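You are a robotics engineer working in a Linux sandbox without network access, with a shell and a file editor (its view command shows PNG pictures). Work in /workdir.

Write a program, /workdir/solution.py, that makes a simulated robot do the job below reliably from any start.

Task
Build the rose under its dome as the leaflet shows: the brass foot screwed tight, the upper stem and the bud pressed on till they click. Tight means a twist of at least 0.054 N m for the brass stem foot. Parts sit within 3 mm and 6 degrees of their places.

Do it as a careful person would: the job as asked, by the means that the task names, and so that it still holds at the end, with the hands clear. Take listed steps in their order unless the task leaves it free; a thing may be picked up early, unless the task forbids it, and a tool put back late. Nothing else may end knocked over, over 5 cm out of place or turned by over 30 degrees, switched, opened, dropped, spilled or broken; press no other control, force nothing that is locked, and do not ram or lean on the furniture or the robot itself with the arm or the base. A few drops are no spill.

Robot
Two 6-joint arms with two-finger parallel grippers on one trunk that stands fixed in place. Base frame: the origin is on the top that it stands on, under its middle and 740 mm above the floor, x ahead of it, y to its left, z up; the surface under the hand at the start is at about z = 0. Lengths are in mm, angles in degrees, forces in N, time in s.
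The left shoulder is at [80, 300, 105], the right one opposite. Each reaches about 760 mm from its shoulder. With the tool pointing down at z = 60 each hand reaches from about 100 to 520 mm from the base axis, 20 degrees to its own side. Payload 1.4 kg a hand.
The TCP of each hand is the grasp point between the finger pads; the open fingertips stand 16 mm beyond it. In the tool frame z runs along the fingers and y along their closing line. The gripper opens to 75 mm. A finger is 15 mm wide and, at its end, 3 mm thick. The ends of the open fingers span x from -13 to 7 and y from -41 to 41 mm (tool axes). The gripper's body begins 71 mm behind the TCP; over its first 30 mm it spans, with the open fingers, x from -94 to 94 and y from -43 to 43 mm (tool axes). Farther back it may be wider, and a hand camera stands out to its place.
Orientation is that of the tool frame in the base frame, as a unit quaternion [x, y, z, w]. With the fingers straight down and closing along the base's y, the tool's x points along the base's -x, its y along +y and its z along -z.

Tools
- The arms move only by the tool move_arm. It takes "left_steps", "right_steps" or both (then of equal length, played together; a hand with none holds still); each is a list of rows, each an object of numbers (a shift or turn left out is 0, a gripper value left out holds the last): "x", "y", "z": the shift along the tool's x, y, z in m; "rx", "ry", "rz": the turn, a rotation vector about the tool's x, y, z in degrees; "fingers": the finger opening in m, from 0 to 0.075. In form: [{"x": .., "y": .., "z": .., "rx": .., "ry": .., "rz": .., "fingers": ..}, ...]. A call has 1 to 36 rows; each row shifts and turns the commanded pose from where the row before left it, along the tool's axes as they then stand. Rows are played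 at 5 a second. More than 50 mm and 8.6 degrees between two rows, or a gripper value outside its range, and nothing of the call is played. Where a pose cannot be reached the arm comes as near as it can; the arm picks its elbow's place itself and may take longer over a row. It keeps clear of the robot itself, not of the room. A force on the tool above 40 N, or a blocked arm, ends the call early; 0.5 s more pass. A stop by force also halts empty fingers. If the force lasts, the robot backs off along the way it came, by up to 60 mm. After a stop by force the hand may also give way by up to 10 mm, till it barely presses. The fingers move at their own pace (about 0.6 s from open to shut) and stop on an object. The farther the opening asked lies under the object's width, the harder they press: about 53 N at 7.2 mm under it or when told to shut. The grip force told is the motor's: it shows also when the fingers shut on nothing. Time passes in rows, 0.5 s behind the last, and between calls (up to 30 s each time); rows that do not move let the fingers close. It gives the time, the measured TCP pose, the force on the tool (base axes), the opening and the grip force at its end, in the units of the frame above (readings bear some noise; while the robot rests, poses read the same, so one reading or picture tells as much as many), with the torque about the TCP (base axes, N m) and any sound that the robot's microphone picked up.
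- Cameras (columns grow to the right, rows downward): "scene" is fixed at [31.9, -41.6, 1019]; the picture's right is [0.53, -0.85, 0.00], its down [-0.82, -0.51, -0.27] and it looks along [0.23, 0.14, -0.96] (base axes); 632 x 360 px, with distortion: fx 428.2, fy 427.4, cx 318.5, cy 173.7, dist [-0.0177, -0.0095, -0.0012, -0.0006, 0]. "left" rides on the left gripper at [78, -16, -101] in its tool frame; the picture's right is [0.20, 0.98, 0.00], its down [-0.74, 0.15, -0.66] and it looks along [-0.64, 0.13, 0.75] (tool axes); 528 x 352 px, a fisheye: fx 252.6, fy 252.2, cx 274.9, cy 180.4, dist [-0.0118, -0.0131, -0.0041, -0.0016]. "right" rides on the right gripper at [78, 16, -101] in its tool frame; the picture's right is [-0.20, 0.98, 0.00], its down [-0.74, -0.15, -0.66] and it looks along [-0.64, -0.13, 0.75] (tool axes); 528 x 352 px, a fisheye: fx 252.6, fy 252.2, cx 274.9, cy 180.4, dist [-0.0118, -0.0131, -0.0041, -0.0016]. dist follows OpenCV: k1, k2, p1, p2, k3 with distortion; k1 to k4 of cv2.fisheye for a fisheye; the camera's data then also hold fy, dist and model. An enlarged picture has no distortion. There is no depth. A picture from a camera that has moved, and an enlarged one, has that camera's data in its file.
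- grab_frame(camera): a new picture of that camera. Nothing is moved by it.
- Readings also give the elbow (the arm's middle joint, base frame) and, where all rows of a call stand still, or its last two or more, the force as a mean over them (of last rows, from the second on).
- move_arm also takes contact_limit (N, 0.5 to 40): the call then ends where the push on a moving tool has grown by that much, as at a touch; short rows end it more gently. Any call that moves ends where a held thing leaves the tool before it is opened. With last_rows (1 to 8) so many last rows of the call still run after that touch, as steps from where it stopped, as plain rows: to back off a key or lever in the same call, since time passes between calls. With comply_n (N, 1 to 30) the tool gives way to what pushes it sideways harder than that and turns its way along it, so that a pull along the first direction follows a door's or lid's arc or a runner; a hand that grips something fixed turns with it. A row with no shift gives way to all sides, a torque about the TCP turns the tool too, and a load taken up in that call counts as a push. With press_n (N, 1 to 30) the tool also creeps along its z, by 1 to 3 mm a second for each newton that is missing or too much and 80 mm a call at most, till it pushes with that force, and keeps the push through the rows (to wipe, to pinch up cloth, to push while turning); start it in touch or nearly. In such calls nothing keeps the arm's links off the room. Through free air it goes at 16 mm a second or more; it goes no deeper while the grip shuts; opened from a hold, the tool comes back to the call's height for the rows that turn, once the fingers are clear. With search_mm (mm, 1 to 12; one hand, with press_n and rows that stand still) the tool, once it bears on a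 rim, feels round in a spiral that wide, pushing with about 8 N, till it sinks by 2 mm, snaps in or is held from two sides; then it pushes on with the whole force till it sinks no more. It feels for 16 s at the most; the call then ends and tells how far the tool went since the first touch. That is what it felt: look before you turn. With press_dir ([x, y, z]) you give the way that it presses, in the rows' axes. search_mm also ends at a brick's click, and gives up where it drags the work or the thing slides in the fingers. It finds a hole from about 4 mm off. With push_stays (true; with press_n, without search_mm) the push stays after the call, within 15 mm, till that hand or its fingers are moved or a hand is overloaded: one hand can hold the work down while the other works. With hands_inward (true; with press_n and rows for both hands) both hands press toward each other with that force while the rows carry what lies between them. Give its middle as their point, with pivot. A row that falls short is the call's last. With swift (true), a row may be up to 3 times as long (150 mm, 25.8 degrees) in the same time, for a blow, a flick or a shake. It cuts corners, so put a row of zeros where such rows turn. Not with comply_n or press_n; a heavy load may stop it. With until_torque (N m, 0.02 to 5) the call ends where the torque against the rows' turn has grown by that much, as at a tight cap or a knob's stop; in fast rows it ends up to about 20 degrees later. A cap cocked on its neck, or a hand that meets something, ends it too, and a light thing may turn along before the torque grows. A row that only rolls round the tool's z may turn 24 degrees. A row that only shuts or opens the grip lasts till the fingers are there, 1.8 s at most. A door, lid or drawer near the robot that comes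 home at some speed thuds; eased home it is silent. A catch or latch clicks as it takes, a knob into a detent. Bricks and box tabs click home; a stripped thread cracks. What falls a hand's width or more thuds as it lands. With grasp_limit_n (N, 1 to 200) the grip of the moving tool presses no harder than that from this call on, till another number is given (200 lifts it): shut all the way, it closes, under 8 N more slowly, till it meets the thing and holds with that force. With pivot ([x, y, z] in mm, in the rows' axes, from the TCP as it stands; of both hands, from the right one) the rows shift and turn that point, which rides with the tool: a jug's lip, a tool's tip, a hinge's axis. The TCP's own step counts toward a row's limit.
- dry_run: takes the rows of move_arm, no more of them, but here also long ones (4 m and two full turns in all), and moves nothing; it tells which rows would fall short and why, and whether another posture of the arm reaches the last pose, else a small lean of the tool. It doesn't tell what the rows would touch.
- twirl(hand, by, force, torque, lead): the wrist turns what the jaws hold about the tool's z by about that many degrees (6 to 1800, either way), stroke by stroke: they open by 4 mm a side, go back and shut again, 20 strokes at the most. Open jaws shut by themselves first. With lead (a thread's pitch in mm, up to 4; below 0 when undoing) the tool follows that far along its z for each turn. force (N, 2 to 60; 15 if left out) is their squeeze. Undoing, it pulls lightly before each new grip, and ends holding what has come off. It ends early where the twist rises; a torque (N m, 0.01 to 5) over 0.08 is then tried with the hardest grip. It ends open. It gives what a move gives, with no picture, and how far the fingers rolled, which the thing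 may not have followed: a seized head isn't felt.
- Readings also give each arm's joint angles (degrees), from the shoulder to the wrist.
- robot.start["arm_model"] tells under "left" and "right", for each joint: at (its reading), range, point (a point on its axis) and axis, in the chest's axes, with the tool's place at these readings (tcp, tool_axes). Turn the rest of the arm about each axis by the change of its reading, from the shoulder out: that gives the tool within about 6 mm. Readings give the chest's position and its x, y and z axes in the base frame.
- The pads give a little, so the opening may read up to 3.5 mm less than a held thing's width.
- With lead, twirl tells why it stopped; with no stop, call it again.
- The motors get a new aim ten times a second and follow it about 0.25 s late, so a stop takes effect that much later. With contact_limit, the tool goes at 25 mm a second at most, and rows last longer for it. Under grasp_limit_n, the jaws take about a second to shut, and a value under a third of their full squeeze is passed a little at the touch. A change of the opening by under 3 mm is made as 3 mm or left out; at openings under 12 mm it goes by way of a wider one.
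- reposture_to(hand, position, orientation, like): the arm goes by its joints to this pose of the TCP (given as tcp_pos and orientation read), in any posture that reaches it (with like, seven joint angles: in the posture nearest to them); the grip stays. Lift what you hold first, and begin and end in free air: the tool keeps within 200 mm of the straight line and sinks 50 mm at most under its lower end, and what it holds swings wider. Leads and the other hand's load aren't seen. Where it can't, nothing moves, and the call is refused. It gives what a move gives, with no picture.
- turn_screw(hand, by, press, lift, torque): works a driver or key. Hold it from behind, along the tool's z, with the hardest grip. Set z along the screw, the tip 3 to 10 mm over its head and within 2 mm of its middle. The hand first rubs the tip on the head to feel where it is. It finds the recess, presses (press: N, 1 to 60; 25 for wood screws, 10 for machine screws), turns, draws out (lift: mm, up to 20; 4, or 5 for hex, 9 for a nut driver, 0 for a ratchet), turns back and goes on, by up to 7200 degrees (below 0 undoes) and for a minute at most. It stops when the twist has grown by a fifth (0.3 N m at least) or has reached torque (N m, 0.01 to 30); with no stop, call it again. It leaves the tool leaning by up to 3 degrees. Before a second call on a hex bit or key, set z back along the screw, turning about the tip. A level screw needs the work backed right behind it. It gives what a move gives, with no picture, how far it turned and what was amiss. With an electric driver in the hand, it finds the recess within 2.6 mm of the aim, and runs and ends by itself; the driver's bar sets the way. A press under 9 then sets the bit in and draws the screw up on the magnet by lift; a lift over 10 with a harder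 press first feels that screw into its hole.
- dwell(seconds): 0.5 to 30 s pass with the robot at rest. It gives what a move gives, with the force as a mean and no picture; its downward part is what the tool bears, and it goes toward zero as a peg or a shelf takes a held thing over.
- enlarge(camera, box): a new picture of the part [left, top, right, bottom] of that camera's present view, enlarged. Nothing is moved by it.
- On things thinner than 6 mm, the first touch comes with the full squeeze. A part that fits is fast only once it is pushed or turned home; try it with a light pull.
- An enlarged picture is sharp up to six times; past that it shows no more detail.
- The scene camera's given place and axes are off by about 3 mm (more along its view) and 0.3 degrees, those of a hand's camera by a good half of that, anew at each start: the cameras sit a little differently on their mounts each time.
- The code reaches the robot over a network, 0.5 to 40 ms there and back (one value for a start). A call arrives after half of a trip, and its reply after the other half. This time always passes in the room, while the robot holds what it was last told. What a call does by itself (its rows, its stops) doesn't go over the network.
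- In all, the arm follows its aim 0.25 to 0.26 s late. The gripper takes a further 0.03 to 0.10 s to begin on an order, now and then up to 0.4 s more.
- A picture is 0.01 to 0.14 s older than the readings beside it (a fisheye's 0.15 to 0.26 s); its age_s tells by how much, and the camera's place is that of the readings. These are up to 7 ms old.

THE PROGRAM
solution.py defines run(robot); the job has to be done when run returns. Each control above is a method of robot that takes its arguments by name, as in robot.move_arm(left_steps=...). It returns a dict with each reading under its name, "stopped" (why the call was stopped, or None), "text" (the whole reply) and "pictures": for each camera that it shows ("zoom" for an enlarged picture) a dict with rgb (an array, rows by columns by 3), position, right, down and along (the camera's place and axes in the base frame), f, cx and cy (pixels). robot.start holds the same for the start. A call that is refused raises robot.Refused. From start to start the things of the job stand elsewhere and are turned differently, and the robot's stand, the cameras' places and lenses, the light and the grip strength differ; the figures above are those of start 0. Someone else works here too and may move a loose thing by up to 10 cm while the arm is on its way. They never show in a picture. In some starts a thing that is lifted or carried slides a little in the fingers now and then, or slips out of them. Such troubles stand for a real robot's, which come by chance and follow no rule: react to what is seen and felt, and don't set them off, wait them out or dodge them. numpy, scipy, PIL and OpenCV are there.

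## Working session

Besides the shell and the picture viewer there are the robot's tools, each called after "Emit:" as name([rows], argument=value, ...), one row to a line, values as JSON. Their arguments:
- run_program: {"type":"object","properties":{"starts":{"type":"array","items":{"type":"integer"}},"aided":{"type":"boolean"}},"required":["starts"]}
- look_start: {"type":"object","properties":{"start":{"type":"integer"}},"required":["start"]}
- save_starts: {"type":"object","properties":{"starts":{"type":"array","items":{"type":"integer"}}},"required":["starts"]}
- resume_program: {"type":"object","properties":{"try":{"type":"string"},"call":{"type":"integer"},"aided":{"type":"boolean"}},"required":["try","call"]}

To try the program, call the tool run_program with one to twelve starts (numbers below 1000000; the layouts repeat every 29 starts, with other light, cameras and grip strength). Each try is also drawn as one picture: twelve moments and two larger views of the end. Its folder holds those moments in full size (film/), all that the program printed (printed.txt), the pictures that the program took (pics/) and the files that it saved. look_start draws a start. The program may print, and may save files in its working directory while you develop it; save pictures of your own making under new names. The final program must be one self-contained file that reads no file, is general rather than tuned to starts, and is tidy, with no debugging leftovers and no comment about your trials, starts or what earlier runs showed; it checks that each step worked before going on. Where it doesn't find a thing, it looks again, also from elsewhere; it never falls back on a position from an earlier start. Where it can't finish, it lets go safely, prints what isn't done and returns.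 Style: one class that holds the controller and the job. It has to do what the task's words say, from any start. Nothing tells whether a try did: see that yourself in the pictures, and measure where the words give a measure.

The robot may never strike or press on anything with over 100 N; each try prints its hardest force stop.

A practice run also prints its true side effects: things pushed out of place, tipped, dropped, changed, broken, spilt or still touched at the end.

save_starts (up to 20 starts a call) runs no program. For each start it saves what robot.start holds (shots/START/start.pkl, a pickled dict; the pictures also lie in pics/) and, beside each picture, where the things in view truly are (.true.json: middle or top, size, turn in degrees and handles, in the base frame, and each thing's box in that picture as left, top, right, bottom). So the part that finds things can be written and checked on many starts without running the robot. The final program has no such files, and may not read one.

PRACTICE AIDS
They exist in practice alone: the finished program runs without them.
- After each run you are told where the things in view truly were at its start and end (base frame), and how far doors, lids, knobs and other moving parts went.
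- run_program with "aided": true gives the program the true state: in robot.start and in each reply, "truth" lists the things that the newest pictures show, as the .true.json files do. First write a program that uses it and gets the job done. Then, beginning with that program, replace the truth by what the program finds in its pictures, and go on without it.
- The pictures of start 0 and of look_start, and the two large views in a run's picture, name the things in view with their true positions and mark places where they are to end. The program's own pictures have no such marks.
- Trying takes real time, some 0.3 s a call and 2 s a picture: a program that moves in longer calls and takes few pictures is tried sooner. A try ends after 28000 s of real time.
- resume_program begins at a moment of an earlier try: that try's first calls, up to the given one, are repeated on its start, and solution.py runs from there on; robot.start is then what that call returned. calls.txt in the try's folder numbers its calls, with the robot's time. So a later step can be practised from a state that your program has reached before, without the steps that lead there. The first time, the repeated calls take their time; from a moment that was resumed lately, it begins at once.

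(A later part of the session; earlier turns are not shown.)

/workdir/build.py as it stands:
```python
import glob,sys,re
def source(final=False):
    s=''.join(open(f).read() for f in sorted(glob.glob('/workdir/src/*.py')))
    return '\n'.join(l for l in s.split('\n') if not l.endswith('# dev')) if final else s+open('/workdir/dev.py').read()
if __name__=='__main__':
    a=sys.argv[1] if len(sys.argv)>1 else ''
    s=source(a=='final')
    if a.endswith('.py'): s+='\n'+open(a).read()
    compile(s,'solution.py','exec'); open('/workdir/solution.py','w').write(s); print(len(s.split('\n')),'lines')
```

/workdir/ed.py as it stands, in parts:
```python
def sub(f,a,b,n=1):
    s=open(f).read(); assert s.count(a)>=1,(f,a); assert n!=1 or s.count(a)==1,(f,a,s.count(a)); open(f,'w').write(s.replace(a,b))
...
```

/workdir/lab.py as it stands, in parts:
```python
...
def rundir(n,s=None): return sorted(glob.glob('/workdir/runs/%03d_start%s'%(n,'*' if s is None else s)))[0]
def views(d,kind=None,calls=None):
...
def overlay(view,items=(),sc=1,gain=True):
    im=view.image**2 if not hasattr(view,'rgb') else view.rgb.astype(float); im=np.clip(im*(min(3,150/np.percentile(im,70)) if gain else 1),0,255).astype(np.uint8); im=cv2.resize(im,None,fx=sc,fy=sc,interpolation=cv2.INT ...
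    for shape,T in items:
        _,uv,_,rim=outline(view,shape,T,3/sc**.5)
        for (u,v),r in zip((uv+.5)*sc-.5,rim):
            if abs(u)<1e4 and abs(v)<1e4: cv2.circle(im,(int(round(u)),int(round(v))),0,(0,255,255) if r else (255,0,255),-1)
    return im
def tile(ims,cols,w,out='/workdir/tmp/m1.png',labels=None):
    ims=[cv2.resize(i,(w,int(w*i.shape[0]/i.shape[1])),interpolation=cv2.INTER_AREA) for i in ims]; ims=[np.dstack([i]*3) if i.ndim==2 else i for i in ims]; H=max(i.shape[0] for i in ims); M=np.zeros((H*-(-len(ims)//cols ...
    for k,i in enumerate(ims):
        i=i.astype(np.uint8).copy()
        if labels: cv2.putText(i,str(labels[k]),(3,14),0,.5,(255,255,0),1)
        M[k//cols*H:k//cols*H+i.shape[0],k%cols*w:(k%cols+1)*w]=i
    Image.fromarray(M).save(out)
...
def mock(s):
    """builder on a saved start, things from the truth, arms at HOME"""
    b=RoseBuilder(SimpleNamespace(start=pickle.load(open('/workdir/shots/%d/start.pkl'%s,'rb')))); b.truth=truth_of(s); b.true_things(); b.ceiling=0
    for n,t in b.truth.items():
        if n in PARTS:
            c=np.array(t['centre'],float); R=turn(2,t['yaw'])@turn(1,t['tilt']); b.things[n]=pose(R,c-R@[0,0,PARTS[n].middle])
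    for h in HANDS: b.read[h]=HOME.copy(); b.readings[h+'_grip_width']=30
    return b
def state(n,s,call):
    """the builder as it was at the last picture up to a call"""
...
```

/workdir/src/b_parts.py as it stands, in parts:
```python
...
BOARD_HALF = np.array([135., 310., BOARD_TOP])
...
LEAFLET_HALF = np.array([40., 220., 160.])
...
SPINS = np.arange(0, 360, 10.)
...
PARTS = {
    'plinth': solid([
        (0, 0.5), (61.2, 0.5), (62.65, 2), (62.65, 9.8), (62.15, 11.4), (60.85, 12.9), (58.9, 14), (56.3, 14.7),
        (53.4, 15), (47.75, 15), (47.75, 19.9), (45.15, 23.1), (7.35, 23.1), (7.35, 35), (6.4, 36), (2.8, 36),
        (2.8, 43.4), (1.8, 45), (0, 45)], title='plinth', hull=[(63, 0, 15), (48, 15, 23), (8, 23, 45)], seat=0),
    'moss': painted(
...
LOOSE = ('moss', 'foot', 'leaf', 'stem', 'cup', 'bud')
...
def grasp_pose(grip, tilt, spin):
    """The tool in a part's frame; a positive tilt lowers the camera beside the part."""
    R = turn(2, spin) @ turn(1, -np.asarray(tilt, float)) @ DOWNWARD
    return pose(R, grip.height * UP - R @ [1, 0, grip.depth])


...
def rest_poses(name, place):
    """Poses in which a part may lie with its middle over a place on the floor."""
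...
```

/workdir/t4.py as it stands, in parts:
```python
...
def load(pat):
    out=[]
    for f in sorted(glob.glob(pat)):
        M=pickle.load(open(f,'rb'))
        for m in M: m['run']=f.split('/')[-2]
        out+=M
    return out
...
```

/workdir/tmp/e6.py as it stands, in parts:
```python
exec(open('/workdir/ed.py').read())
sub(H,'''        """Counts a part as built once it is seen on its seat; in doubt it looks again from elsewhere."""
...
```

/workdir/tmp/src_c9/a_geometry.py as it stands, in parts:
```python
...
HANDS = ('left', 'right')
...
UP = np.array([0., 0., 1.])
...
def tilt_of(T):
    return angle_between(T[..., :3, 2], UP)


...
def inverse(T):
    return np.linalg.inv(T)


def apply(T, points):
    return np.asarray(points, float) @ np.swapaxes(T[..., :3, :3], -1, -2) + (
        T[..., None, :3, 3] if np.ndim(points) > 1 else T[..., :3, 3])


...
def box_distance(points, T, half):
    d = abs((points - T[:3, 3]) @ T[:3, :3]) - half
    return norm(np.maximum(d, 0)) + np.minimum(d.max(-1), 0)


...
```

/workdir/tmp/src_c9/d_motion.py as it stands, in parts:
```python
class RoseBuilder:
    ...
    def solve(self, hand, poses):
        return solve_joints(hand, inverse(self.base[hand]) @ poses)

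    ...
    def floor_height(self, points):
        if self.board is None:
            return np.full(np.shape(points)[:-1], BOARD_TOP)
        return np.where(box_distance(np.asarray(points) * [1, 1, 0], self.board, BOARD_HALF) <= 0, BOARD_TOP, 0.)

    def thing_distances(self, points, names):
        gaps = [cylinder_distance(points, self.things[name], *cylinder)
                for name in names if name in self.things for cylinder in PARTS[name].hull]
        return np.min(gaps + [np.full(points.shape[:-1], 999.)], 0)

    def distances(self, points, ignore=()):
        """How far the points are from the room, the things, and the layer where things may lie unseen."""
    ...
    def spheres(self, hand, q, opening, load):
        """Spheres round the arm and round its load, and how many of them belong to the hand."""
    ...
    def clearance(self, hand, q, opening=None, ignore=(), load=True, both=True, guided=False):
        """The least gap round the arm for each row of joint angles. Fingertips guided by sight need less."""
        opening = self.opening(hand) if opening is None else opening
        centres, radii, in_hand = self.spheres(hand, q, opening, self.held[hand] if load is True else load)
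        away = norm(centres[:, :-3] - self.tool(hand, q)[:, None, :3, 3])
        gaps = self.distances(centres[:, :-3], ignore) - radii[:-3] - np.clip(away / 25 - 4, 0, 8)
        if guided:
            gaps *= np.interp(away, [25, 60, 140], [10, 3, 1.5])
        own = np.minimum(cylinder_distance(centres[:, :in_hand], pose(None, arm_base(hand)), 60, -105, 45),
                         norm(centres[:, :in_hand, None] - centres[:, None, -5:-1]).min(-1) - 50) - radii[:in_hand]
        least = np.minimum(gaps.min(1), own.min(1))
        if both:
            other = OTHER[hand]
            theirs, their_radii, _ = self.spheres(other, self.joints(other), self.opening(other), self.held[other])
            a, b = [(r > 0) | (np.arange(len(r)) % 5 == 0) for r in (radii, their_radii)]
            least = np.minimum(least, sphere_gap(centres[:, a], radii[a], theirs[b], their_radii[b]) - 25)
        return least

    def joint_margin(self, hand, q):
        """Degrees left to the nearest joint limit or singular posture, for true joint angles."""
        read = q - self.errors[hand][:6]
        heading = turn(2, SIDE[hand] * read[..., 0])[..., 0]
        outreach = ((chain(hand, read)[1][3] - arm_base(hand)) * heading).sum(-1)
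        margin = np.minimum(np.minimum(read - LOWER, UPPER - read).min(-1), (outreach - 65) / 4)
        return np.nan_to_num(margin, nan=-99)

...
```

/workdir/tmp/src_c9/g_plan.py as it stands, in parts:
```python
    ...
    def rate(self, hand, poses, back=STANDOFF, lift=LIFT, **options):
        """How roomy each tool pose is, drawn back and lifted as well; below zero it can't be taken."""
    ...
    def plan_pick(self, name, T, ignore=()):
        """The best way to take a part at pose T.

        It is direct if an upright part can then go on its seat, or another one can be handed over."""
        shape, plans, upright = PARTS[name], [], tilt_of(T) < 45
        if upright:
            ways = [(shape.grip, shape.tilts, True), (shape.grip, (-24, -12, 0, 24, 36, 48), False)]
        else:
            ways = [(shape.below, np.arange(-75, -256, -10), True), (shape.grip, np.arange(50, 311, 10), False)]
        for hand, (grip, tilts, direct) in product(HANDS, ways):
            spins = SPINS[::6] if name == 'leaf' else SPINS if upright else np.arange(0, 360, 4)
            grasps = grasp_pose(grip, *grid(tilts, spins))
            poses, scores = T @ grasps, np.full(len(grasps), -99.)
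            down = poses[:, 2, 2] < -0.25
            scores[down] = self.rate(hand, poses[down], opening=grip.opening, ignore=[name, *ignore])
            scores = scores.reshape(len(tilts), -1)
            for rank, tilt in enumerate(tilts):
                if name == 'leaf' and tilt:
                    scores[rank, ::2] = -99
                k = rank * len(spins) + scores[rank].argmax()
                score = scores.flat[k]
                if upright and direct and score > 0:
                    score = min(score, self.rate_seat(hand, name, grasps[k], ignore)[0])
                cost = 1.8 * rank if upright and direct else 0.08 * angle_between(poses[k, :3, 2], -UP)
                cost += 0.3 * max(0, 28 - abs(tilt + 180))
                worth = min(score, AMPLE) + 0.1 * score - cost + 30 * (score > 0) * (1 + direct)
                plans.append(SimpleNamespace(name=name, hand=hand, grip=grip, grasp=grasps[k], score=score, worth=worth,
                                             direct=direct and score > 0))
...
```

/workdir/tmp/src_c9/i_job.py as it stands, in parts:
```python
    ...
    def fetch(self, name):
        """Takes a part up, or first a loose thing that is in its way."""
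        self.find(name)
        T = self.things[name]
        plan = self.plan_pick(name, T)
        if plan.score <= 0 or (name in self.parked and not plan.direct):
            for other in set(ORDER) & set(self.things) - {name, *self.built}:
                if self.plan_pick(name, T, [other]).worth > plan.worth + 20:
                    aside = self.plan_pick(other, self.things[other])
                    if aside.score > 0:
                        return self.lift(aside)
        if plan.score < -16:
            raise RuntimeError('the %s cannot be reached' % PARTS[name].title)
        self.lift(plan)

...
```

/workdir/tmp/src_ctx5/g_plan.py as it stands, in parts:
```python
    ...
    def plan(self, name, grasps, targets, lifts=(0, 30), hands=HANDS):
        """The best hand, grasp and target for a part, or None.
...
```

```bash
cd /workdir; sed -n 1,112p src/f_find.py; sed -n 80,200p lab.py; cat tmp/plans.py
```

```text
    # ---- Finding things ----

    def survey(self):
        """Calibrates both arms, and finds the furniture and all things."""
        if self.board is None:
            for hand in HANDS:
                self.lookout(OTHER[hand])
                self.measure_mount(hand)
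                for q in (*LOOKOUTS, HOME):
                    self.lookout(hand, q)
                    self.seek_plinth(hand)
            self.find('plinth')
            for hand in HANDS:
                self.study_plinth(hand, (280, 380))
            self.find_furniture()
        self.find('dome')
        self.ceiling = ABOVE_PARTS
        for hand in HANDS:
            self.study_plinth(hand, (160, 230))
        self.seek_parts(self.glances)
        self.ceiling = 0

    def find_furniture(self):
        """Finds the board and the leaflet's lower edge by their outlines."""
        corners = BOARD_HALF * [(1, 1, 0), (1, -1, 0), (-1, -1, 0), (-1, 1, 0), (1, 1, 0)]
        board, strength = best_placing(fused(self.glances, BOARD_TOP, edge_maps), corners, np.arange(-15, 15.1, 0.75))
        beyond = apply(inverse(board), map_points(0))[..., 0] > BOARD_HALF[0] + 10
        edge, strength2 = best_placing(fused(self.glances, 1, edge_maps), np.array([(0, -210., 0), (0, 210, 0)]),
                                       np.arange(-9, 9.1, 0.75), beyond)
        self.note('furniture', board[:3, 3], strength, edge[:3, 3], strength2)  # dev
        if min(strength, strength2) < 0.2:
            raise RuntimeError('board and leaflet were not found')
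        self.board, self.leaflet = board, leaflet_pose(edge)

    def seek_plinth(self, hand):
        """Sights the plinth where a wide picture shows a large circle."""
        maps = edge_maps(*top_view(self.glance(hand), 16))
        votes = np.max([outline_votes(maps, ring(r)) for r in range(52, 77, 4)], 0)
        known = self.things.get('plinth')
        return any(self.sight_plinth(hand, pose(None, [*place, BOARD_TOP]), 35)
                   for place, strength in map_peaks(votes, 2, 60)
                   if strength > 0.28 and (known is None or norm(place - known[:2, 3]) < 150))

    def seek_dome(self, hand):
        """Fits the dome where a wide picture shows brass at the height of its knob."""
        brass = fused([self.glance(hand)], 180, colours)[BRASS - 1]
        for place, strength in map_peaks(cv2.GaussianBlur(brass, (0, 0), 8 / CELL), 3, 40):
            if strength > 0.08:
                T, spread = pose(None, [*place, self.floor_height([*place, 0])]), covariance(12, 1.5, 0.7)
                if 'bud' in self.built and self.thing_distances(T[:3, 3] + 10 * UP, ['plinth']) < 0:
                    T, spread = self.seat('dome'), covariance(6, 3, 2.5)
                view = self.close_up(hand, 'dome', T, 20)
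                fit = locate(view, PARTS['dome'], [T], spread, 20, T)
                self.report('dome %.2f' % strength, 'dome', view, fit, T)  # dev
                if fit.quality > 0.42 and fit.shown > 0.5:
                    self.things['dome'] = fit.pose
                    return True
        return False

    def unexplained(self, views):
        """The place where the pictures show most of the parts' colours apart from the known things, or None."""
        face = [(-LEAFLET_HALF[0], y, z) for y in (-230, 230) for z in (38 - LEAFLET_HALF[2], LEAFLET_HALF[2])]
        brass = {'dome': [np.r_[ring(20, 150), ring(20, 186)], np.r_[ring(55, -2), ring(55, 7)]],
                 'plinth': [np.r_[ring(14, 20), ring(14, 50)]]}
        for view in views:
            cover(view, apply(self.leaflet, face))
            for name, T in self.things.items():
                for patch in brass.get(name, ()):
                    cover(view, apply(T, patch))
                if name not in brass:
                    mask_part(view, name, T)
        score = cv2.GaussianBlur(fused(views, 16, colours).sum(0), (0, 0), 14 / CELL)
        for place, strength in map_peaks(score, 12, 35):
            if strength > 0.08 and all(norm(place - false) > 25 for false in self.false_places):
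                self.note('blob', place, strength)  # dev
                return place
        return None

    def inspect(self, place):
        """Looks at what lies at a place from two sides, or more if in doubt; notes it if it is a loose part."""
        point, views, fit = np.r_[place, self.floor_height([*place, 0]) + 12], [], None
        names, built = [n for n in LOOSE if n not in self.built], {n: self.things[n] for n in self.built}
        hands = sorted(HANDS, key=lambda hand: norm(point - arm_base(hand)))
        for hand, elevation in product(hands, ((60, 88), (20, 40), (40, 65))):
            self.lookout(OTHER[hand])
            if len(self.viewpoints(hand, point, (160, 300), elevation)) < 20:
                continue
            self.look_at(hand, point, (160, 220), elevation, [self.joints(hand)] * (len(views) > 1))
            views.append(self.take(hand, point, 62))
            read_colours(views[-1], built)
            fit, lead = identify(views, names, point - 12 * UP, self.floor_height)
            self.note('lead', fit.name, lead, len(views))  # dev
            if len(views) > (3 if fit.name == 'bud' and fit.likeness > 0.5 and lead < 0.12 else 1):
                break
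        for view in views: self.report('inspect', fit.name, view, fit, pose(None, point))  # dev
        if not fit or fit.likeness < 0.5:
            return self.false_places.append(place)
        upright = self.standing(fit.name, fit.pose)
        self.things[fit.name] = fit.pose if upright is None else upright

    def seek_parts(self, views):
        """Inspects each place that the pictures leave unexplained."""
        for _ in range(12):
            place = self.unexplained(views)
            if place is None:
                return
            self.inspect(place)
            for view in views:
                cover(view, np.r_[ring(22, 5), ring(22, 25)] + [*place, 0])

    def seek(self, hand, name):
    for g in pickle.load(open('/workdir/tmp/G.pk','rb')):
        if g[0]==s: b.mount[g[1]]=g[2]
    b.calibrate(); vs=views(d)
    for v in vs:
        v.tag=tags.get(v.call); v.pose=b.camera(v.hand,v.links,b.errors[v.hand]); v.tool=b.tool(v.hand,v.links+b.deviation(v.hand,v.links,b.errors[v.hand]))
        v.free[:]=0; v.free[3:-3,3:-3]=1; mask_fingers(v,v.tool,v.opening)
    b.glances=[v for v in vs if v.dist is not None]; b.truth0=b.glances[-1].truth
    return b,vs
def get39(s):
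    st,vs=pickle.load(open('/workdir/tmp/s%d.pk'%s,'rb')); b=RoseBuilder.__new__(RoseBuilder); vars(b).update(st)
    for v in vs: v.image=cv2.GaussianBlur(np.sqrt(v.rgb.astype(np.float32)),(0,0),.8); v.free=v.free.astype(np.float32); v.paints=None
    return b,vs
def truth_of(s):
    t={}
    for f in glob.glob('/workdir/shots/%d/pics/*.true.json'%s):
        d=json.load(open(f))
        for x in (d if isinstance(d,list) else d.get('things',d.get('truth',[]))): t[NAMES.get(x['name'],x['name'])]=x
    return t
def mock(s):
    """builder on a saved start, things from the truth, arms at HOME"""
    b=RoseBuilder(SimpleNamespace(start=pickle.load(open('/workdir/shots/%d/start.pkl'%s,'rb')))); b.truth=truth_of(s); b.true_things(); b.ceiling=0
    for n,t in b.truth.items():
        if n in PARTS:
            c=np.array(t['centre'],float); R=turn(2,t['yaw'])@turn(1,t['tilt']); b.things[n]=pose(R,c-R@[0,0,PARTS[n].middle])
    for h in HANDS: b.read[h]=HOME.copy(); b.readings[h+'_grip_width']=30
    return b
def state(n,s,call):
    """the builder as it was at the last picture up to a call"""
    d=rundir(n,s); cps=sorted((pickle.load(open(f,'rb'))[0],f) for f in glob.glob(d+'/cp_*.pk'))
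    b=restore(None,([f for c,f in cps if c<=call] or [cps[0][1]])[-1])
    for f in sorted(glob.glob(d+'/view*.pk')):
        if int(f[-7:-3])<=call:
            v=pickle.load(open(f,'rb')); h=v['hand']; b.read[h]=v['links']; b.aim[h]=v['links']; b.readings[h+'_grip_width']=v['opening']
            b.things,b.held,b.built=v['things'],v['held'],v['built']
    return b
exec(open('/workdir/lab.py').read())
import time
msgs=[]
RoseBuilder.note=lambda self,*a,level=1: msgs.append(a)
def lift(b,p):
    h,n=p.hand,p.name; T=b.things.pop(n); rest=np.eye(4); axis=T[:3,:3]@[0,0,PARTS[n].middle]
    if tilt_of(T)>45: rest=pose(T[:3,:3],[-axis[0],-axis[1],-(PARTS[n].patches@T[2,:3]).min()])
    b.held[h]=SimpleNamespace(name=n,pose=inverse(p.grasp),taken=inverse(p.grasp),grip=p.grip,rest=rest,worn=0); out.append('| %s:%s t%d %.0f%s'%(n,h[0],p.tilt,p.score,'' if p.direct else '*'))
def hand_over(b,h):
    n=b.held[h].name; b.held[h].worn+=1; M,G=b.plan_meeting(h); m=msgs[-1]; out.append('meet(%d,%d,%d) t%d a%d n%d s%.0f'%(*m[2],m[4],m[6],m[8],m[9][0]))
    b.held[h]=None; b.held[OTHER[h]]=SimpleNamespace(name=n,pose=inverse(G),grip=PARTS[n].above,rest=np.eye(4),worn=0)
def park(b,h):
    n=b.held[h].name; b.things[n]=b.plan_parking(h); b.held[h]=None; b.parked.add(n); out.append('park(%d,%d)'%tuple(b.things[n][:2,3]))
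def mount_load(b,h,spun):
    b.built.append(b.held[h].name); b.held[h]=None; b.set_plinth(b.things['plinth'])
RoseBuilder.lift,RoseBuilder.hand_over,RoseBuilder.park,RoseBuilder.mount_load=lift,hand_over,park,mount_load
def plan_all(b):
    global out; out=[]
    for n in ORDER:
        if n not in b.things: b.built.append(n); b.set_plinth(b.things['plinth']); continue
        try:
            for it in range(14):
                b.advance(n)
                if n in b.built: break
            else: out.append('LOOP'); break
            if n=='foot': h,tilt,lo,hi=b.plan_screwing(); out.append('screw %s t%d %d'%(h[0],tilt,hi-lo))
        except RuntimeError as e: out.append('FAIL %s'%e); break
    return ' '.join(out)
if __name__=='__main__':
  for s in map(int,sys.argv[1:]):
    t0=time.time(); r=plan_all(mock(s)); print(s,'%.0fs'%(time.time()-t0),r,flush=True)
```

```bash
cd /workdir; python build.py; cat > tmp/p2.py <<'E'
exec(open('/workdir/lab.py').read())
b=state(48,36,729); b.held={'left':None,'right':None}
T=pickle.load(open('/workdir/tmp/leafT.pk','rb')); b.things['leaf']=T
print(T.round(2), 'board',b.board.round(2)[:2], b.leaflet[:3,3])
print('local', apply(inverse(b.board),T[:3,3]))
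g=PARTS['leaf'].grip
for hand in HANDS:
 for tilt in (0,12,24,36,48,60,72):
  for spin in np.arange(0,360,30):
    P=(T@grasp_pose(g,tilt,spin))[None]
    q=b.solve(hand,P); m=b.joint_margin(hand,q)[0]
    if m<0: continue
    c,r,n=b.spheres(hand,q,g.opening,None); c=c[0,:-3]; r=r[:-3]
    d=b.distances(c,['leaf'])-r; k=d.argmin()
    leaf=box_distance(c,b.leaflet,LEAFLET_HALF)-r; bo=box_distance(c,b.board,BOARD_HALF)-r
    print(hand,tilt,spin,'m%.0f'%m,'gap %.1f'%d[k],'at',apply(inverse(P[0]),c[k]).round(),'leaflet %.1f board %.1f z %.1f'%(leaf.min(),bo.min(),(c[:,2]-r).min()),'rate %.1f'%b.rate(hand,P,opening=g.opening,ignore=['leaf'])[0], 'down %.2f'%P[0,2,2])
v=views(rundir(48,36),'zoom',[727,729])
tile([overlay(w,[(PARTS['leaf'],T)]) for w in v],2,520)
E
python tmp/p2.py
```

```text
2216 lines
[[  0.87  -0.41   0.28 482.13]
 [  0.46   0.88  -0.14 165.44]
 [ -0.19   0.24   0.95   1.46]
 [  0.     0.     0.     1.  ]] board [[  1.  -0.   0. 340.]
 [  0.   1.   0. -52.]] [629.07 -86.68 111.39]
local [142.13 217.44   1.46]
left 24 0 m15 gap -0.3 at [-82. -36. -82.] leaflet -0.3 board -0.0 z 2.6 rate -6.1 down -0.95
left 24 270 m14 gap -0.9 at [  7. -10.  16.] leaflet -0.4 board -0.9 z 3.6 rate -12.9 down -0.97
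left 24 300 m24 gap -2.1 at [  7. -14.  16.] leaflet 6.7 board -2.1 z 5.9 rate -24.5 down -0.99
left 24 330 m24 gap 2.8 at [  7. -14.  16.] leaflet 4.7 board 2.8 z 4.7 rate 3.9 down -0.98
left 36 0 m31 gap -0.5 at [ 7. 14. 16.] leaflet 18.5 board -0.5 z 1.6 rate -9.4 down -0.88
left 36 30 m1 gap -1.4 at [ 7. 11. 16.] leaflet 13.3 board -1.4 z 0.3 rate -103.0 down -0.79
left 36 270 m29 gap -1.9 at [  7. -10.  16.] leaflet 19.1 board -1.9 z 2.6 rate -23.4 down -0.91
left 36 300 m44 gap -2.1 at [  7. -13.  16.] leaflet 28.8 board -2.1 z 4.8 rate -25.2 down -0.95
left 36 330 m45 gap 3.6 at [  7. -14.  16.] leaflet 29.0 board 3.6 z 3.6 rate 27.5 down -0.94
left 48 0 m43 gap -4.4 at [  86.  -17. -110.] leaflet 38.2 board 0.4 z 0.8 rate -13.0 down -0.78
left 48 30 m5 gap -1.7 at [ 7. 10. 16.] leaflet 27.2 board -1.7 z -0.3 rate -21.0 down -0.67
left 48 240 m2 gap -2.0 at [  7. -11.  16.] leaflet 25.6 board -2.0 z 0.1 rate -103.0 down -0.72
left 48 270 m40 gap -2.2 at [  7. -14.  16.] leaflet 38.3 board -2.2 z 1.7 rate -26.4 down -0.82
left 48 300 m55 gap -1.3 at [  7. -13.  16.] leaflet 46.1 board -1.3 z 3.8 rate -17.1 down -0.86
left 48 330 m54 gap 2.7 at [  7. -14.  16.] leaflet 40.4 board 3.5 z 2.7 rate 23.2 down -0.85
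left 60 0 m34 gap -27.7 at [  86.  -17. -110.] leaflet 38.5 board -8.0 z 0.3 rate -48.0 down -0.64
left 60 30 m7 gap -28.9 at [  86.  -17. -110.] leaflet 34.9 board -28.9 z -22.1 rate -49.8 down -0.51
left 60 240 m4 gap -2.3 at [  7. -10.  16.] leaflet 39.0 board -2.3 z -0.3 rate -27.0 down -0.58
left 60 270 m30 gap -2.9 at [  7. -14.  16.] leaflet 43.3 board -2.9 z 1.1 rate -32.6 down -0.69
left 60 300 m40 gap -5.2 at [  86.  -17. -110.] leaflet 46.9 board -0.4 z 3.1 rate -14.3 down -0.74
left 60 330 m39 gap 1.4 at [  7. -17.   4.] leaflet 41.1 board 1.4 z 2.0 rate 6.6 down -0.72
left 72 0 m25 gap -29.4 at [  86.  -17. -110.] leaflet 38.6 board -21.6 z -29.4 rate -50.5 down -0.47
left 72 30 m4 gap -51.6 at [  86.  -17. -110.] leaflet 35.0 board -11.7 z -51.6 rate -83.9 down -0.33
left 72 240 m1 gap -30.1 at [  86.  -17. -110.] leaflet 39.7 board -2.4 z -30.1 rate -103.0 down -0.41
left 72 270 m20 gap -13.7 at [  86.  -17. -110.] leaflet 44.2 board -3.2 z -13.7 rate -36.3 down -0.53
left 72 300 m26 gap -16.5 at [  86.  -17. -110.] leaflet 47.9 board -16.5 z -7.5 rate -31.2 down -0.58
left 72 330 m25 gap -22.2 at [  86.  -17. -110.] leaflet 42.1 board -22.2 z -13.2 rate -39.8 down -0.56
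right 48 0 m16 gap 0.4 at [ 7. 14. 16.] leaflet 38.2 board 0.4 z 0.8 rate -0.4 down -0.78
right 48 30 m25 gap -12.0 at [  86.   17. -110.] leaflet 27.2 board -1.7 z -0.3 rate -24.4 down -0.67
right 60 0 m43 gap 0.3 at [  7. -13.  16.] leaflet 38.5 board 0.3 z 0.3 rate -6.0 down -0.64
right 60 30 m50 gap -20.7 at [  86.   17. -110.] leaflet 34.9 board -20.7 z -11.7 rate -37.5 down -0.51
right 60 60 m22 gap -35.7 at [  86.   17. -110.] leaflet 3.0 board -15.3 z -35.7 rate -59.9 down -0.37
right 72 0 m59 gap -29.9 at [  86.   17. -110.] leaflet 38.6 board -29.9 z -21.1 rate -51.3 down -0.47
right 72 30 m55 gap -41.2 at [  86.   17. -110.] leaflet 35.0 board -17.0 z -41.2 rate -68.3 down -0.33
right 72 60 m20 gap -64.3 at [  86.   17. -110.] leaflet 0.0 board -16.5 z -64.3 rate -102.9 down -0.18
right 72 330 m20 gap -18.2 at [  86.   17. -110.] leaflet 42.1 board -18.2 z -9.2 rate -33.7 down -0.56
```

View /workdir/tmp/m1.png

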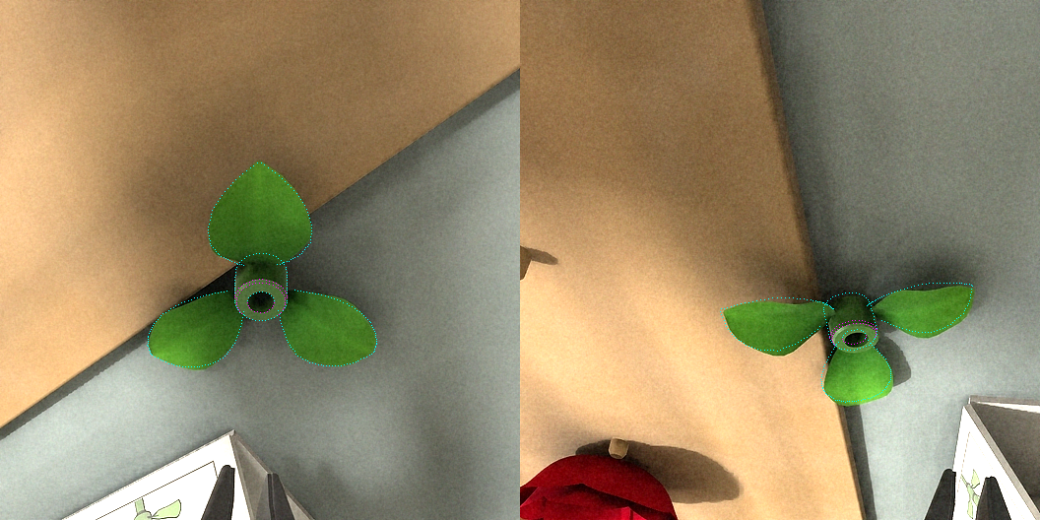

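```bash
cd /workdir; cat > tmp/e1.py <<'E'
exec(open('/workdir/ed.py').read())
sub(D,"            gaps *= np.interp(away, [25, 60, 140], [10, 3, 1.5])\n","            gaps *= np.where(gaps > 0, np.interp(away, [25, 60, 140], [10, 3, 1.5]), 4)\n")
sub(G,"spins = SPINS[::6] if name == 'leaf' else SPINS if upright else np.arange(0, 360, 4)","spins = SPINS[::3] if name == 'leaf' else SPINS if upright else np.arange(0, 360, 4)")
sub(G,"""                if name == 'leaf' and tilt:
                    scores[rank, ::2] = -99
""","""                if name == 'leaf':
                    on_blade = spins % 120 != 60 if tilt else spins % 60 != 0
                    scores[rank, on_blade] = np.minimum(scores[rank, on_blade] - 2, 0.05 * scores[rank, on_blade] - 6)
""")
sub(I,"""        if plan.score < -16:
            raise""","""        if plan.score < -18:
            del self.things[name]
            raise""")
E
cat ed.py; python tmp/e1.py; cat > tmp/p3.py <<'E'
exec(open('/workdir/lab.py').read())
import time
from multiprocessing import Pool
b=state(48,36,729); b.held={'left':None,'right':None}
b.things['leaf']=pickle.load(open('/workdir/tmp/leafT.pk','rb')); p=b.plan_pick('leaf',b.things['leaf']); print(p.hand,p.tilt,p.score,p.direct)
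def job(seed):
    r=np.random.default_rng(seed); s=seed%15; b=mock(s); n=LOOSE[seed//15%6]
    b.things={k:v for k,v in b.things.items() if k in('plinth','dome')}
    while True:
        loc=r.uniform([-175,-350],[175,350]); pl=apply(b.board,[*loc,0]); R=PARTS[n].radius
        if box_distance(pl[None]+15*UP,b.leaflet,LEAFLET_HALF)[0]<R+3 or b.thing_distances(pl[None]+15*UP,b.things)[0]<max(R,PARTS[n].middle)+2: continue
        pl[2]=b.floor_height(pl); Ts=rest_poses(n,pl); tl=np.array([tilt_of(T) for T in Ts]).round(); t=r.choice(np.unique(tl)); T=Ts[r.choice(np.flatnonzero(tl==t))]
        if (box_distance(apply(T,PARTS[n].patches.reshape(-1,3)),b.board,BOARD_HALF)<-1).any(): continue
        break
    b.things[n]=T; p=b.plan_pick(n,T)
    return n,s,loc.round(),pl.round(),t,p.hand,p.tilt,round(p.score,1),p.direct
with Pool(4) as P: res=P.map(job,range(540))
for n in LOOSE:
    sc=np.array([x[7] for x in res if x[0]==n]); print(n,'>0',(sc>0).mean().round(2),'>-18',(sc>-18).mean().round(2))
for x in res:
    if x[7]<-18: print(*x)
E
nproc; time python tmp/p3.py
```

```text
def sub(f,a,b,n=1):
    s=open(f).read(); assert s.count(a)>=1,(f,a); assert n!=1 or s.count(a)==1,(f,a,s.count(a)); open(f,'w').write(s.replace(a,b))
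A,B,C,D,E,F,G,H,I=['/workdir/src/'+x for x in ('a_geometry.py','b_parts.py','c_vision.py','d_motion.py','e_look.py','f_find.py','g_plan.py','h_handle.py','i_job.py')]
2
left 36 -4.625917696623288 False
moss >0 0.98 >-18 1.0
foot >0 0.94 >-18 0.99
leaf >0 0.92 >-18 0.98
stem >0 0.96 >-18 1.0
cup >0 1.0 >-18 1.0
bud >0 0.99 >-18 1.0
leaf 12 [ 96. -43.] [430. -77.   9.] 25.0 right -12 -34.9 False
leaf 2 [ 114. -227.] [ 458. -170.    9.] 25.0 right 48 -54.0 False
foot 6 [172.  26.] [499. -27.   0.] 98.0 right 280 -50.6 False
real	0m59.376s
user	1m47.041s
sys	0m5.480s
```

```bash
cd /workdir
python build.py
```

```text
2218 lines
```

Emit:
run_program(starts=[58,62,65,70,59,60])

```text
start 58: the program ran to its end; ended at 2129 s after 993 calls; force stops 0; side effects: none; picture: runs/049_start58/film.png
truly, at the start (base frame, mm): round plinth middle [214.0, 5.0, 32.0], turned -9.0 degrees; moss ring middle [219.0, 240.0, 15.0], turned -91.0 degrees; leaf trio middle [254.0, 365.0, 16.0], turned 70.0 degrees; petal cup middle [332.0, 130.0, 23.0], turned -9.0 degrees; clear dome middle [360.0, -33.0, 100.0], turned -91.0 degrees; brass stem foot middle [359.0, 42.0, 16.0], turned -19.0 degrees; upper stem middle [305.0, -162.0, 18.0], turned 19.0 degrees; inner bud middle [426.0, 236.0, 29.0], turned 8.0 degrees; rose dome leaflet middle [571.0, 118.0, 133.0], turned -90.0 degrees; rose dome board middle [291.0, 103.0, 9.0], turned -91.0 degrees; kraft stock box middle [638.0, 454.0, 23.0], turned -88.0 degrees; kraft stock box middle [638.0, 546.0, 23.0], turned -94.0 degrees; kraft stock box middle [638.0, 638.0, 23.0], turned -87.0 degrees
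truly, at the end (base frame, mm): round plinth middle [215.0, 6.0, 32.0], turned -10.0 degrees; moss ring middle [214.0, 7.0, 38.0], turned 97.0 degrees; leaf trio middle [211.0, -1.0, 88.0], turned -115.0 degrees; petal cup middle [215.0, 6.0, 133.0], turned -41.0 degrees; clear dome middle [215.0, 5.0, 115.0], turned -105.0 degrees; brass stem foot middle [215.0, 6.0, 73.0], turned -166.0 degrees; upper stem middle [215.0, 6.0, 114.0], turned -24.0 degrees; inner bud middle [215.0, 6.0, 147.0], turned -58.0 degrees; rose dome board middle [291.0, 103.0, 9.0], turned -91.0 degrees; rose dome leaflet middle [571.0, 118.0, 133.0], turned -90.0 degrees
784  1721 TROUBLE the petal cup does not go down to its seat
993  2129 END ['moss', 'foot', 'leaf', 'stem', 'cup', 'bud', 'dome']

start 62: the program ran to its end; ended at 1950 s after 935 calls; force stops 0; side effects: none; picture: runs/049_start62/film.png
truly, at the start (base frame, mm): round plinth middle [310.0, -50.0, 32.0], turned -90.0 degrees; moss ring middle [265.0, 85.0, 15.0], turned -90.0 degrees; leaf trio middle [304.0, 196.0, 16.0], turned -71.0 degrees; petal cup middle [397.0, 73.0, 23.0], turned -45.0 degrees; clear dome middle [412.0, -185.0, 100.0], turned -90.0 degrees; brass stem foot middle [291.0, -136.0, 16.0], turned 97.0 degrees; upper stem middle [180.0, -62.0, 8.0], turned -160.0 degrees; inner bud middle [474.0, 150.0, 29.0], turned 80.0 degrees; rose dome leaflet middle [597.0, -123.0, 133.0], turned -92.0 degrees; rose dome board middle [340.0, -50.0, 9.0], turned -90.0 degrees; kraft stock box middle [688.0, 304.0, 23.0], turned -88.0 degrees; kraft stock box middle [688.0, 396.0, 23.0], turned -94.0 degrees; kraft stock box middle [688.0, 488.0, 23.0], turned -87.0 degrees
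truly, at the end (base frame, mm): round plinth middle [311.0, -50.0, 32.0], turned -92.0 degrees; moss ring middle [310.0, -50.0, 38.0], turned 130.0 degrees; leaf trio middle [306.0, -57.0, 88.0], turned -122.0 degrees; petal cup middle [311.0, -50.0, 133.0], turned -33.0 degrees; clear dome middle [310.0, -50.0, 115.0], turned -71.0 degrees; brass stem foot middle [311.0, -50.0, 73.0], turned 164.0 degrees; upper stem middle [311.0, -50.0, 114.0], turned -162.0 degrees; inner bud middle [311.0, -50.0, 147.0], turned 46.0 degrees; rose dome board middle [340.0, -50.0, 9.0], turned -90.0 degrees; rose dome leaflet middle [597.0, -123.0, 133.0], turned -92.0 degrees
935  1950 END ['moss', 'foot', 'leaf', 'stem', 'cup', 'bud', 'dome']

start 65: the program ran to its end; ended at 8006 s after 3798 calls; force stops 0; side effects: none; picture: runs/049_start65/film.png
truly, at the start (base frame, mm): round plinth middle [310.0, -50.0, 32.0], turned -90.0 degrees; moss ring middle [265.0, 85.0, 15.0], turned -90.0 degrees; leaf trio middle [485.0, 159.0, 8.0], turned -87.0 degrees; petal cup middle [361.0, 61.0, 23.0], turned -176.0 degrees; clear dome middle [345.0, -199.0, 100.0], turned 18.0 degrees; brass stem foot middle [406.0, -16.0, 16.0], turned -67.0 degrees; upper stem middle [177.0, -176.0, 8.0], turned -65.0 degrees; inner bud middle [381.0, 254.0, 29.0], turned 97.0 degrees; rose dome board middle [340.0, -50.0, 9.0], turned -90.0 degrees; rose dome leaflet middle [621.0, -85.0, 133.0], turned -90.0 degrees; kraft stock box middle [688.0, 304.0, 23.0], turned -88.0 degrees; kraft stock box middle [688.0, 396.0, 23.0], turned -94.0 degrees; kraft stock box middle [688.0, 488.0, 23.0], turned -87.0 degrees
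truly, at the end (base frame, mm): round plinth middle [310.0, -50.0, 32.0], turned -90.0 degrees; moss ring middle [310.0, -51.0, 38.0], turned 34.0 degrees; leaf trio middle [485.0, 159.0, 8.0], turned -87.0 degrees; petal cup middle [417.0, 42.0, 23.0], turned -176.0 degrees; clear dome middle [345.0, -199.0, 100.0], turned 18.0 degrees; brass stem foot middle [406.0, -16.0, 16.0], turned -67.0 degrees; upper stem middle [177.0, -176.0, 8.0], turned -65.0 degrees; inner bud middle [381.0, 254.0, 29.0], turned 97.0 degrees; rose dome board middle [340.0, -50.0, 9.0], turned -90.0 degrees
651  1407 TROUBLE the brass foot was not found
1006  2173 TROUBLE the brass foot was not found
1458  3104 TROUBLE the brass foot was not found
1796  3803 TROUBLE the brass foot was not found
2079  4391 TROUBLE the brass foot was not found
2414  5090 TROUBLE the brass foot was not found
2737  5758 TROUBLE the brass foot was not found
3137  6610 TROUBLE the brass foot was not found
3440  7259 TROUBLE the brass foot was not found
3795  7999 TROUBLE the brass foot was not found
Stopped, because the brass foot was not found. Not done: brass foot, leaf trio, upper stem, petal cup, bud, dome.
3798  8006 END ['moss']

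start 70: the program ran to its end; ended at 1394 s after 649 calls; force stops 0; side effects: none; picture: runs/049_start70/film.png
truly, at the start (base frame, mm): round plinth middle [305.0, -32.0, 32.0], turned -91.0 degrees; moss ring middle [262.0, 103.0, 15.0], turned -91.0 degrees; leaf trio middle [314.0, 212.0, 16.0], turned -148.0 degrees; petal cup middle [372.0, 102.0, 23.0], turned -91.0 degrees; clear dome middle [405.0, -169.0, 100.0], turned -91.0 degrees; brass stem foot middle [417.0, -76.0, 16.0], turned -16.0 degrees; upper stem middle [186.0, -215.0, 11.0], turned 109.0 degrees; inner bud middle [409.0, 340.0, 20.0], turned 13.0 degrees; rose dome board middle [335.0, -33.0, 9.0], turned -91.0 degrees; kraft stock box middle [688.0, 304.0, 23.0], turned -88.0 degrees; rose dome leaflet middle [613.0, -51.0, 133.0], turned -94.0 degrees; kraft stock box middle [688.0, 396.0, 23.0], turned -94.0 degrees
truly, at the end (base frame, mm): round plinth middle [304.0, -35.0, 32.0], turned -91.0 degrees; moss ring middle [304.0, -35.0, 38.0], turned 83.0 degrees; leaf trio middle [298.0, -31.0, 88.0], turned 141.0 degrees; petal cup middle [372.0, 102.0, 23.0], turned -91.0 degrees; clear dome middle [405.0, -169.0, 100.0], turned -91.0 degrees; brass stem foot middle [304.0, -35.0, 73.0], turned -64.0 degrees; upper stem middle [186.0, -215.0, 11.0], turned 109.0 degrees; inner bud middle [472.0, 308.0, 20.0], turned 14.0 degrees
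584  1284 TROUBLE the left arm was stopped: out of reach
591  1296 TROUBLE the left arm was stopped: out of reach
597  1305 TROUBLE the left arm was stopped: out of reach
603  1314 TROUBLE the left arm was stopped: out of reach
609  1324 TROUBLE the left arm was stopped: out of reach
615  1333 TROUBLE the left arm was stopped: out of reach
621  1343 TROUBLE the left arm was stopped: out of reach
628  1355 TROUBLE the left arm was stopped: out of reach
634  1364 TROUBLE the left arm was stopped: out of reach
640  1374 TROUBLE the left arm was stopped: out of reach
Stopped, because the left arm was stopped: out of reach. Not done: upper stem, petal cup, bud, dome.
649  1394 END ['moss', 'foot', 'leaf']

start 59: the program ran to its end; ended at 2312 s after 1118 calls; force stops 1, the hardest at 40 N; side effects: none; picture: runs/049_start59/film.png
truly, at the start (base frame, mm): round plinth middle [310.0, -64.0, 32.0], turned -93.0 degrees; moss ring middle [302.0, 46.0, 15.0], turned 77.0 degrees; leaf trio middle [275.0, 237.0, 16.0], turned 135.0 degrees; petal cup middle [403.0, 82.0, 23.0], turned 143.0 degrees; clear dome middle [405.0, -204.0, 100.0], turned -93.0 degrees; brass stem foot middle [268.0, -148.0, 16.0], turned 163.0 degrees; upper stem middle [171.0, -264.0, 8.0], turned -102.0 degrees; inner bud middle [377.0, 316.0, 20.0], turned -95.0 degrees; rose dome board middle [340.0, -66.0, 9.0], turned -93.0 degrees; kraft stock box middle [688.0, 304.0, 23.0], turned -88.0 degrees; kraft stock box middle [688.0, 396.0, 23.0], turned -94.0 degrees; rose dome leaflet middle [610.0, 3.0, 133.0], turned -89.0 degrees; kraft stock box middle [688.0, 488.0, 23.0], turned -87.0 degrees
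truly, at the end (base frame, mm): round plinth middle [309.0, -63.0, 32.0], turned -106.0 degrees; moss ring middle [309.0, -63.0, 38.0], turned 26.0 degrees; leaf trio middle [307.0, -56.0, 88.0], turned 111.0 degrees; petal cup middle [309.0, -64.0, 133.0], turned 94.0 degrees; clear dome middle [405.0, -204.0, 100.0], turned -93.0 degrees; brass stem foot middle [309.0, -63.0, 73.0], turned 159.0 degrees; upper stem middle [309.0, -63.0, 114.0], turned -156.0 degrees; inner bud middle [309.0, -63.0, 147.0], turned -157.0 degrees; rose dome board middle [340.0, -66.0, 9.0], turned -93.0 degrees
505  1117 TROUBLE the leaf trio is not where it was
577  1274 TROUBLE the fingers missed the leaf trio
736  1615 TROUBLE the right arm was stopped: stopped in row 6 (right hand): the force on the tool passed its l
1052  2262 TROUBLE the dome is not where it was
1061  2270 TROUBLE the dome is not where it was
1068  2274 TROUBLE the dome is not where it was
1075  2279 TROUBLE the dome is not where it was
1082  2284 TROUBLE the dome is not where it was
1089  2288 TROUBLE the dome is not where it was
1096  2293 TROUBLE the dome is not where it was
1103  2298 TROUBLE the dome is not where it was
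1110  2302 TROUBLE the dome is not where it was
1117  2307 TROUBLE the dome is not where it was
Stopped, because the dome is not where it was. Not done: dome.
1118  2312 END ['moss', 'foot', 'leaf', 'stem', 'cup', 'bud']

start 60: the program ran to its end; ended at 1891 s after 910 calls; force stops 0; side effects: none; picture: runs/049_start60/film.png
truly, at the start (base frame, mm): round plinth middle [290.0, 72.0, 32.0], turned 90.0 degrees; moss ring middle [317.0, 198.0, 15.0], turned 24.0 degrees; leaf trio middle [342.0, 292.0, 16.0], turned -113.0 degrees; petal cup middle [411.0, 194.0, 23.0], turned -121.0 degrees; clear dome middle [413.0, -80.0, 100.0], turned -89.0 degrees; brass stem foot middle [263.0, -43.0, 16.0], turned 131.0 degrees; inner bud middle [291.0, 427.0, 20.0], turned 55.0 degrees; rose dome board middle [340.0, 55.0, 9.0], turned -89.0 degrees; rose dome leaflet middle [628.0, 102.0, 133.0], turned -90.0 degrees; kraft stock box middle [688.0, 404.0, 23.0], turned -88.0 degrees
truly, at the end (base frame, mm): round plinth middle [289.0, 73.0, 32.0], turned 88.0 degrees; moss ring middle [289.0, 73.0, 38.0], turned 140.0 degrees; leaf trio middle [293.0, 65.0, 88.0], turned -66.0 degrees; petal cup middle [290.0, 72.0, 133.0], turned -140.0 degrees; clear dome middle [291.0, 73.0, 115.0], turned -85.0 degrees; brass stem foot middle [289.0, 73.0, 73.0], turned -119.0 degrees; upper stem middle [289.0, 73.0, 114.0], turned -21.0 degrees; inner bud middle [289.0, 73.0, 147.0], turned -26.0 degrees; rose dome board middle [340.0, 55.0, 9.0], turned -89.0 degrees
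910  1891 END ['moss', 'foot', 'leaf', 'stem', 'cup', 'bud', 'dome']
```

```bash
cd /workdir; cat lg.sh; grep -n -E "blob|inspect|lead|TROUBLE" runs/049_start65/dev.log | head -50 | cut -c1-200
```

```text
#!/bin/bash
# lg.sh run [from to] : main events
f=$(ls -d /workdir/runs/$1)/dev.log
if [ -z "$2" ]; then grep -E "checkpoint|TROUBLE|STOP|lift|parking|meeting|screwing|seated|lowered|heard|tight True|END|gripped (moss|leaf|stem|cup|bud|dome)" $f | cut -c1-${W:-130}
else awk -v a=$2 -v b=$3 '$1>=a && $1<=b' $f | grep -v -E "${X:-watch}" | cut -c1-${W:-170}; fi
50:108   256 blob [370.  58.] 0.88
57:119   285 lead cup 0.39 1
62:124   293 lead bud 0.00 2
71:133   311 lead cup 0.08 3
72:133   311 inspect cup left q 0.35 like 0.53 shown 1.00 [403.9   52.7   15.39] tilt 26.04 shift [33.9  -5.3  -5.61] turn 26.04
73:133   311 inspect cup left q 0.35 like 0.53 shown 1.00 [403.9   52.7   15.39] tilt 26.04 shift [33.9  -5.3  -5.61] turn 26.04
74:133   311 inspect cup left q 0.35 like 0.53 shown 1.00 [403.9   52.7   15.39] tilt 26.04 shift [33.9  -5.3  -5.61] turn 26.04
75:133   311 blob [266.  84.] 0.84
80:138   324 lead moss 0.09 1
85:143   334 lead moss 0.08 2
86:143   334 inspect moss left q 0.51 like 0.86 shown 1.00 [265.27  83.76   9.41] tilt 1.12 shift [ -0.73  -0.24 -11.59] turn 1.12
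87:143   334 inspect moss left q 0.51 like 0.86 shown 1.00 [265.27  83.76   9.41] tilt 1.12 shift [ -0.73  -0.24 -11.59] turn 1.12
88:143   334 blob [390. 252.] 0.59
89:145   340 lead bud 0.10 1
90:148   347 lead bud 0.25 2
91:148   347 inspect bud left q 0.74 like 0.83 shown 1.00 [380.   253.08   8.88] tilt 0.95 shift [-10.     1.08 -12.12] turn 0.95
92:148   347 inspect bud left q 0.74 like 0.83 shown 1.00 [380.   253.08   8.88] tilt 0.95 shift [-10.     1.08 -12.12] turn 0.95
93:148   347 blob [482. 170.] 0.48
94:152   358 lead leaf 0.54 1
95:156   370 lead leaf 0.46 2
96:156   370 inspect leaf left q 0.64 like 0.85 shown 1.00 [480.8  168.21   4.25] tilt 29.58 shift [-1.2  -1.79 -7.75] turn 29.58
97:156   370 inspect leaf left q 0.64 like 0.85 shown 1.00 [480.8  168.21   4.25] tilt 29.58 shift [-1.2  -1.79 -7.75] turn 29.58
98:156   370 blob [420.  -8.] 0.30
103:164   393 lead cup 0.48 1
106:167   398 lead cup 0.35 2
107:167   398 inspect cup right q 0.68 like 0.89 shown 1.00 [417.1   40.99   8.73] tilt 1.27 shift [ -2.9   48.99 -12.27] turn 1.27
108:167   398 inspect cup right q 0.68 like 0.89 shown 1.00 [417.1   40.99   8.73] tilt 1.27 shift [ -2.9   48.99 -12.27] turn 1.27
109:167   398 blob [ 176. -178.] 0.28
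114:172   408 lead stem 0.32 1
117:175   413 lead stem 0.21 2
118:175   413 inspect stem right q 0.50 like 0.80 shown 1.00 [ 160.33 -193.21    7.53] tilt 85.11 shift [-15.67 -15.21  -4.47] turn 85.11
119:175   413 inspect stem right q 0.50 like 0.80 shown 1.00 [ 160.33 -193.21    7.53] tilt 85.11 shift [-15.67 -15.21  -4.47] turn 85.11
120:175   413 blob [356.  88.] 0.15
127:184   435 lead cup 0.47 1
128:186   440 lead cup 0.22 2
129:186   440 inspect cup left q 0.72 like 0.87 shown 0.62 [416.69  41.11   9.54] tilt 0.76 shift [ 60.69 -46.89 -11.46] turn 0.76
130:186   440 inspect cup left q 0.72 like 0.87 shown 0.62 [416.69  41.11   9.54] tilt 0.76 shift [ 60.69 -46.89 -11.46] turn 0.76
131:186   440 blob [356.  26.] 0.14
136:191   451 lead cup 0.10 1
139:194   456 lead cup 0.15 2
140:194   456 inspect cup left q 0.68 like 0.74 shown 1.00 [416.07  42.24   9.46] tilt 0.78 shift [ 60.07  16.24 -11.54] turn 0.78
141:194   456 inspect cup left q 0.68 like 0.74 shown 1.00 [416.07  42.24   9.46] tilt 0.78 shift [ 60.07  16.24 -11.54] turn 0.78
145:201   472 blob [422. -12.] 0.20
150:208   486 lead cup 0.43 1
155:213   494 lead cup 0.31 2
156:213   494 inspect cup right q 0.69 like 0.86 shown 1.00 [416.65  43.12   7.11] tilt 1.95 shift [ -5.35  55.12 -13.89] turn 1.95
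157:213   494 inspect cup right q 0.69 like 0.86 shown 1.00 [416.65  43.12   7.11] tilt 1.95 shift [ -5.35  55.12 -13.89] turn 1.95
205:276   623 blob [424. -10.] 0.21
210:283   638 lead cup 0.43 1
215:288   646 lead cup 0.28 2
```

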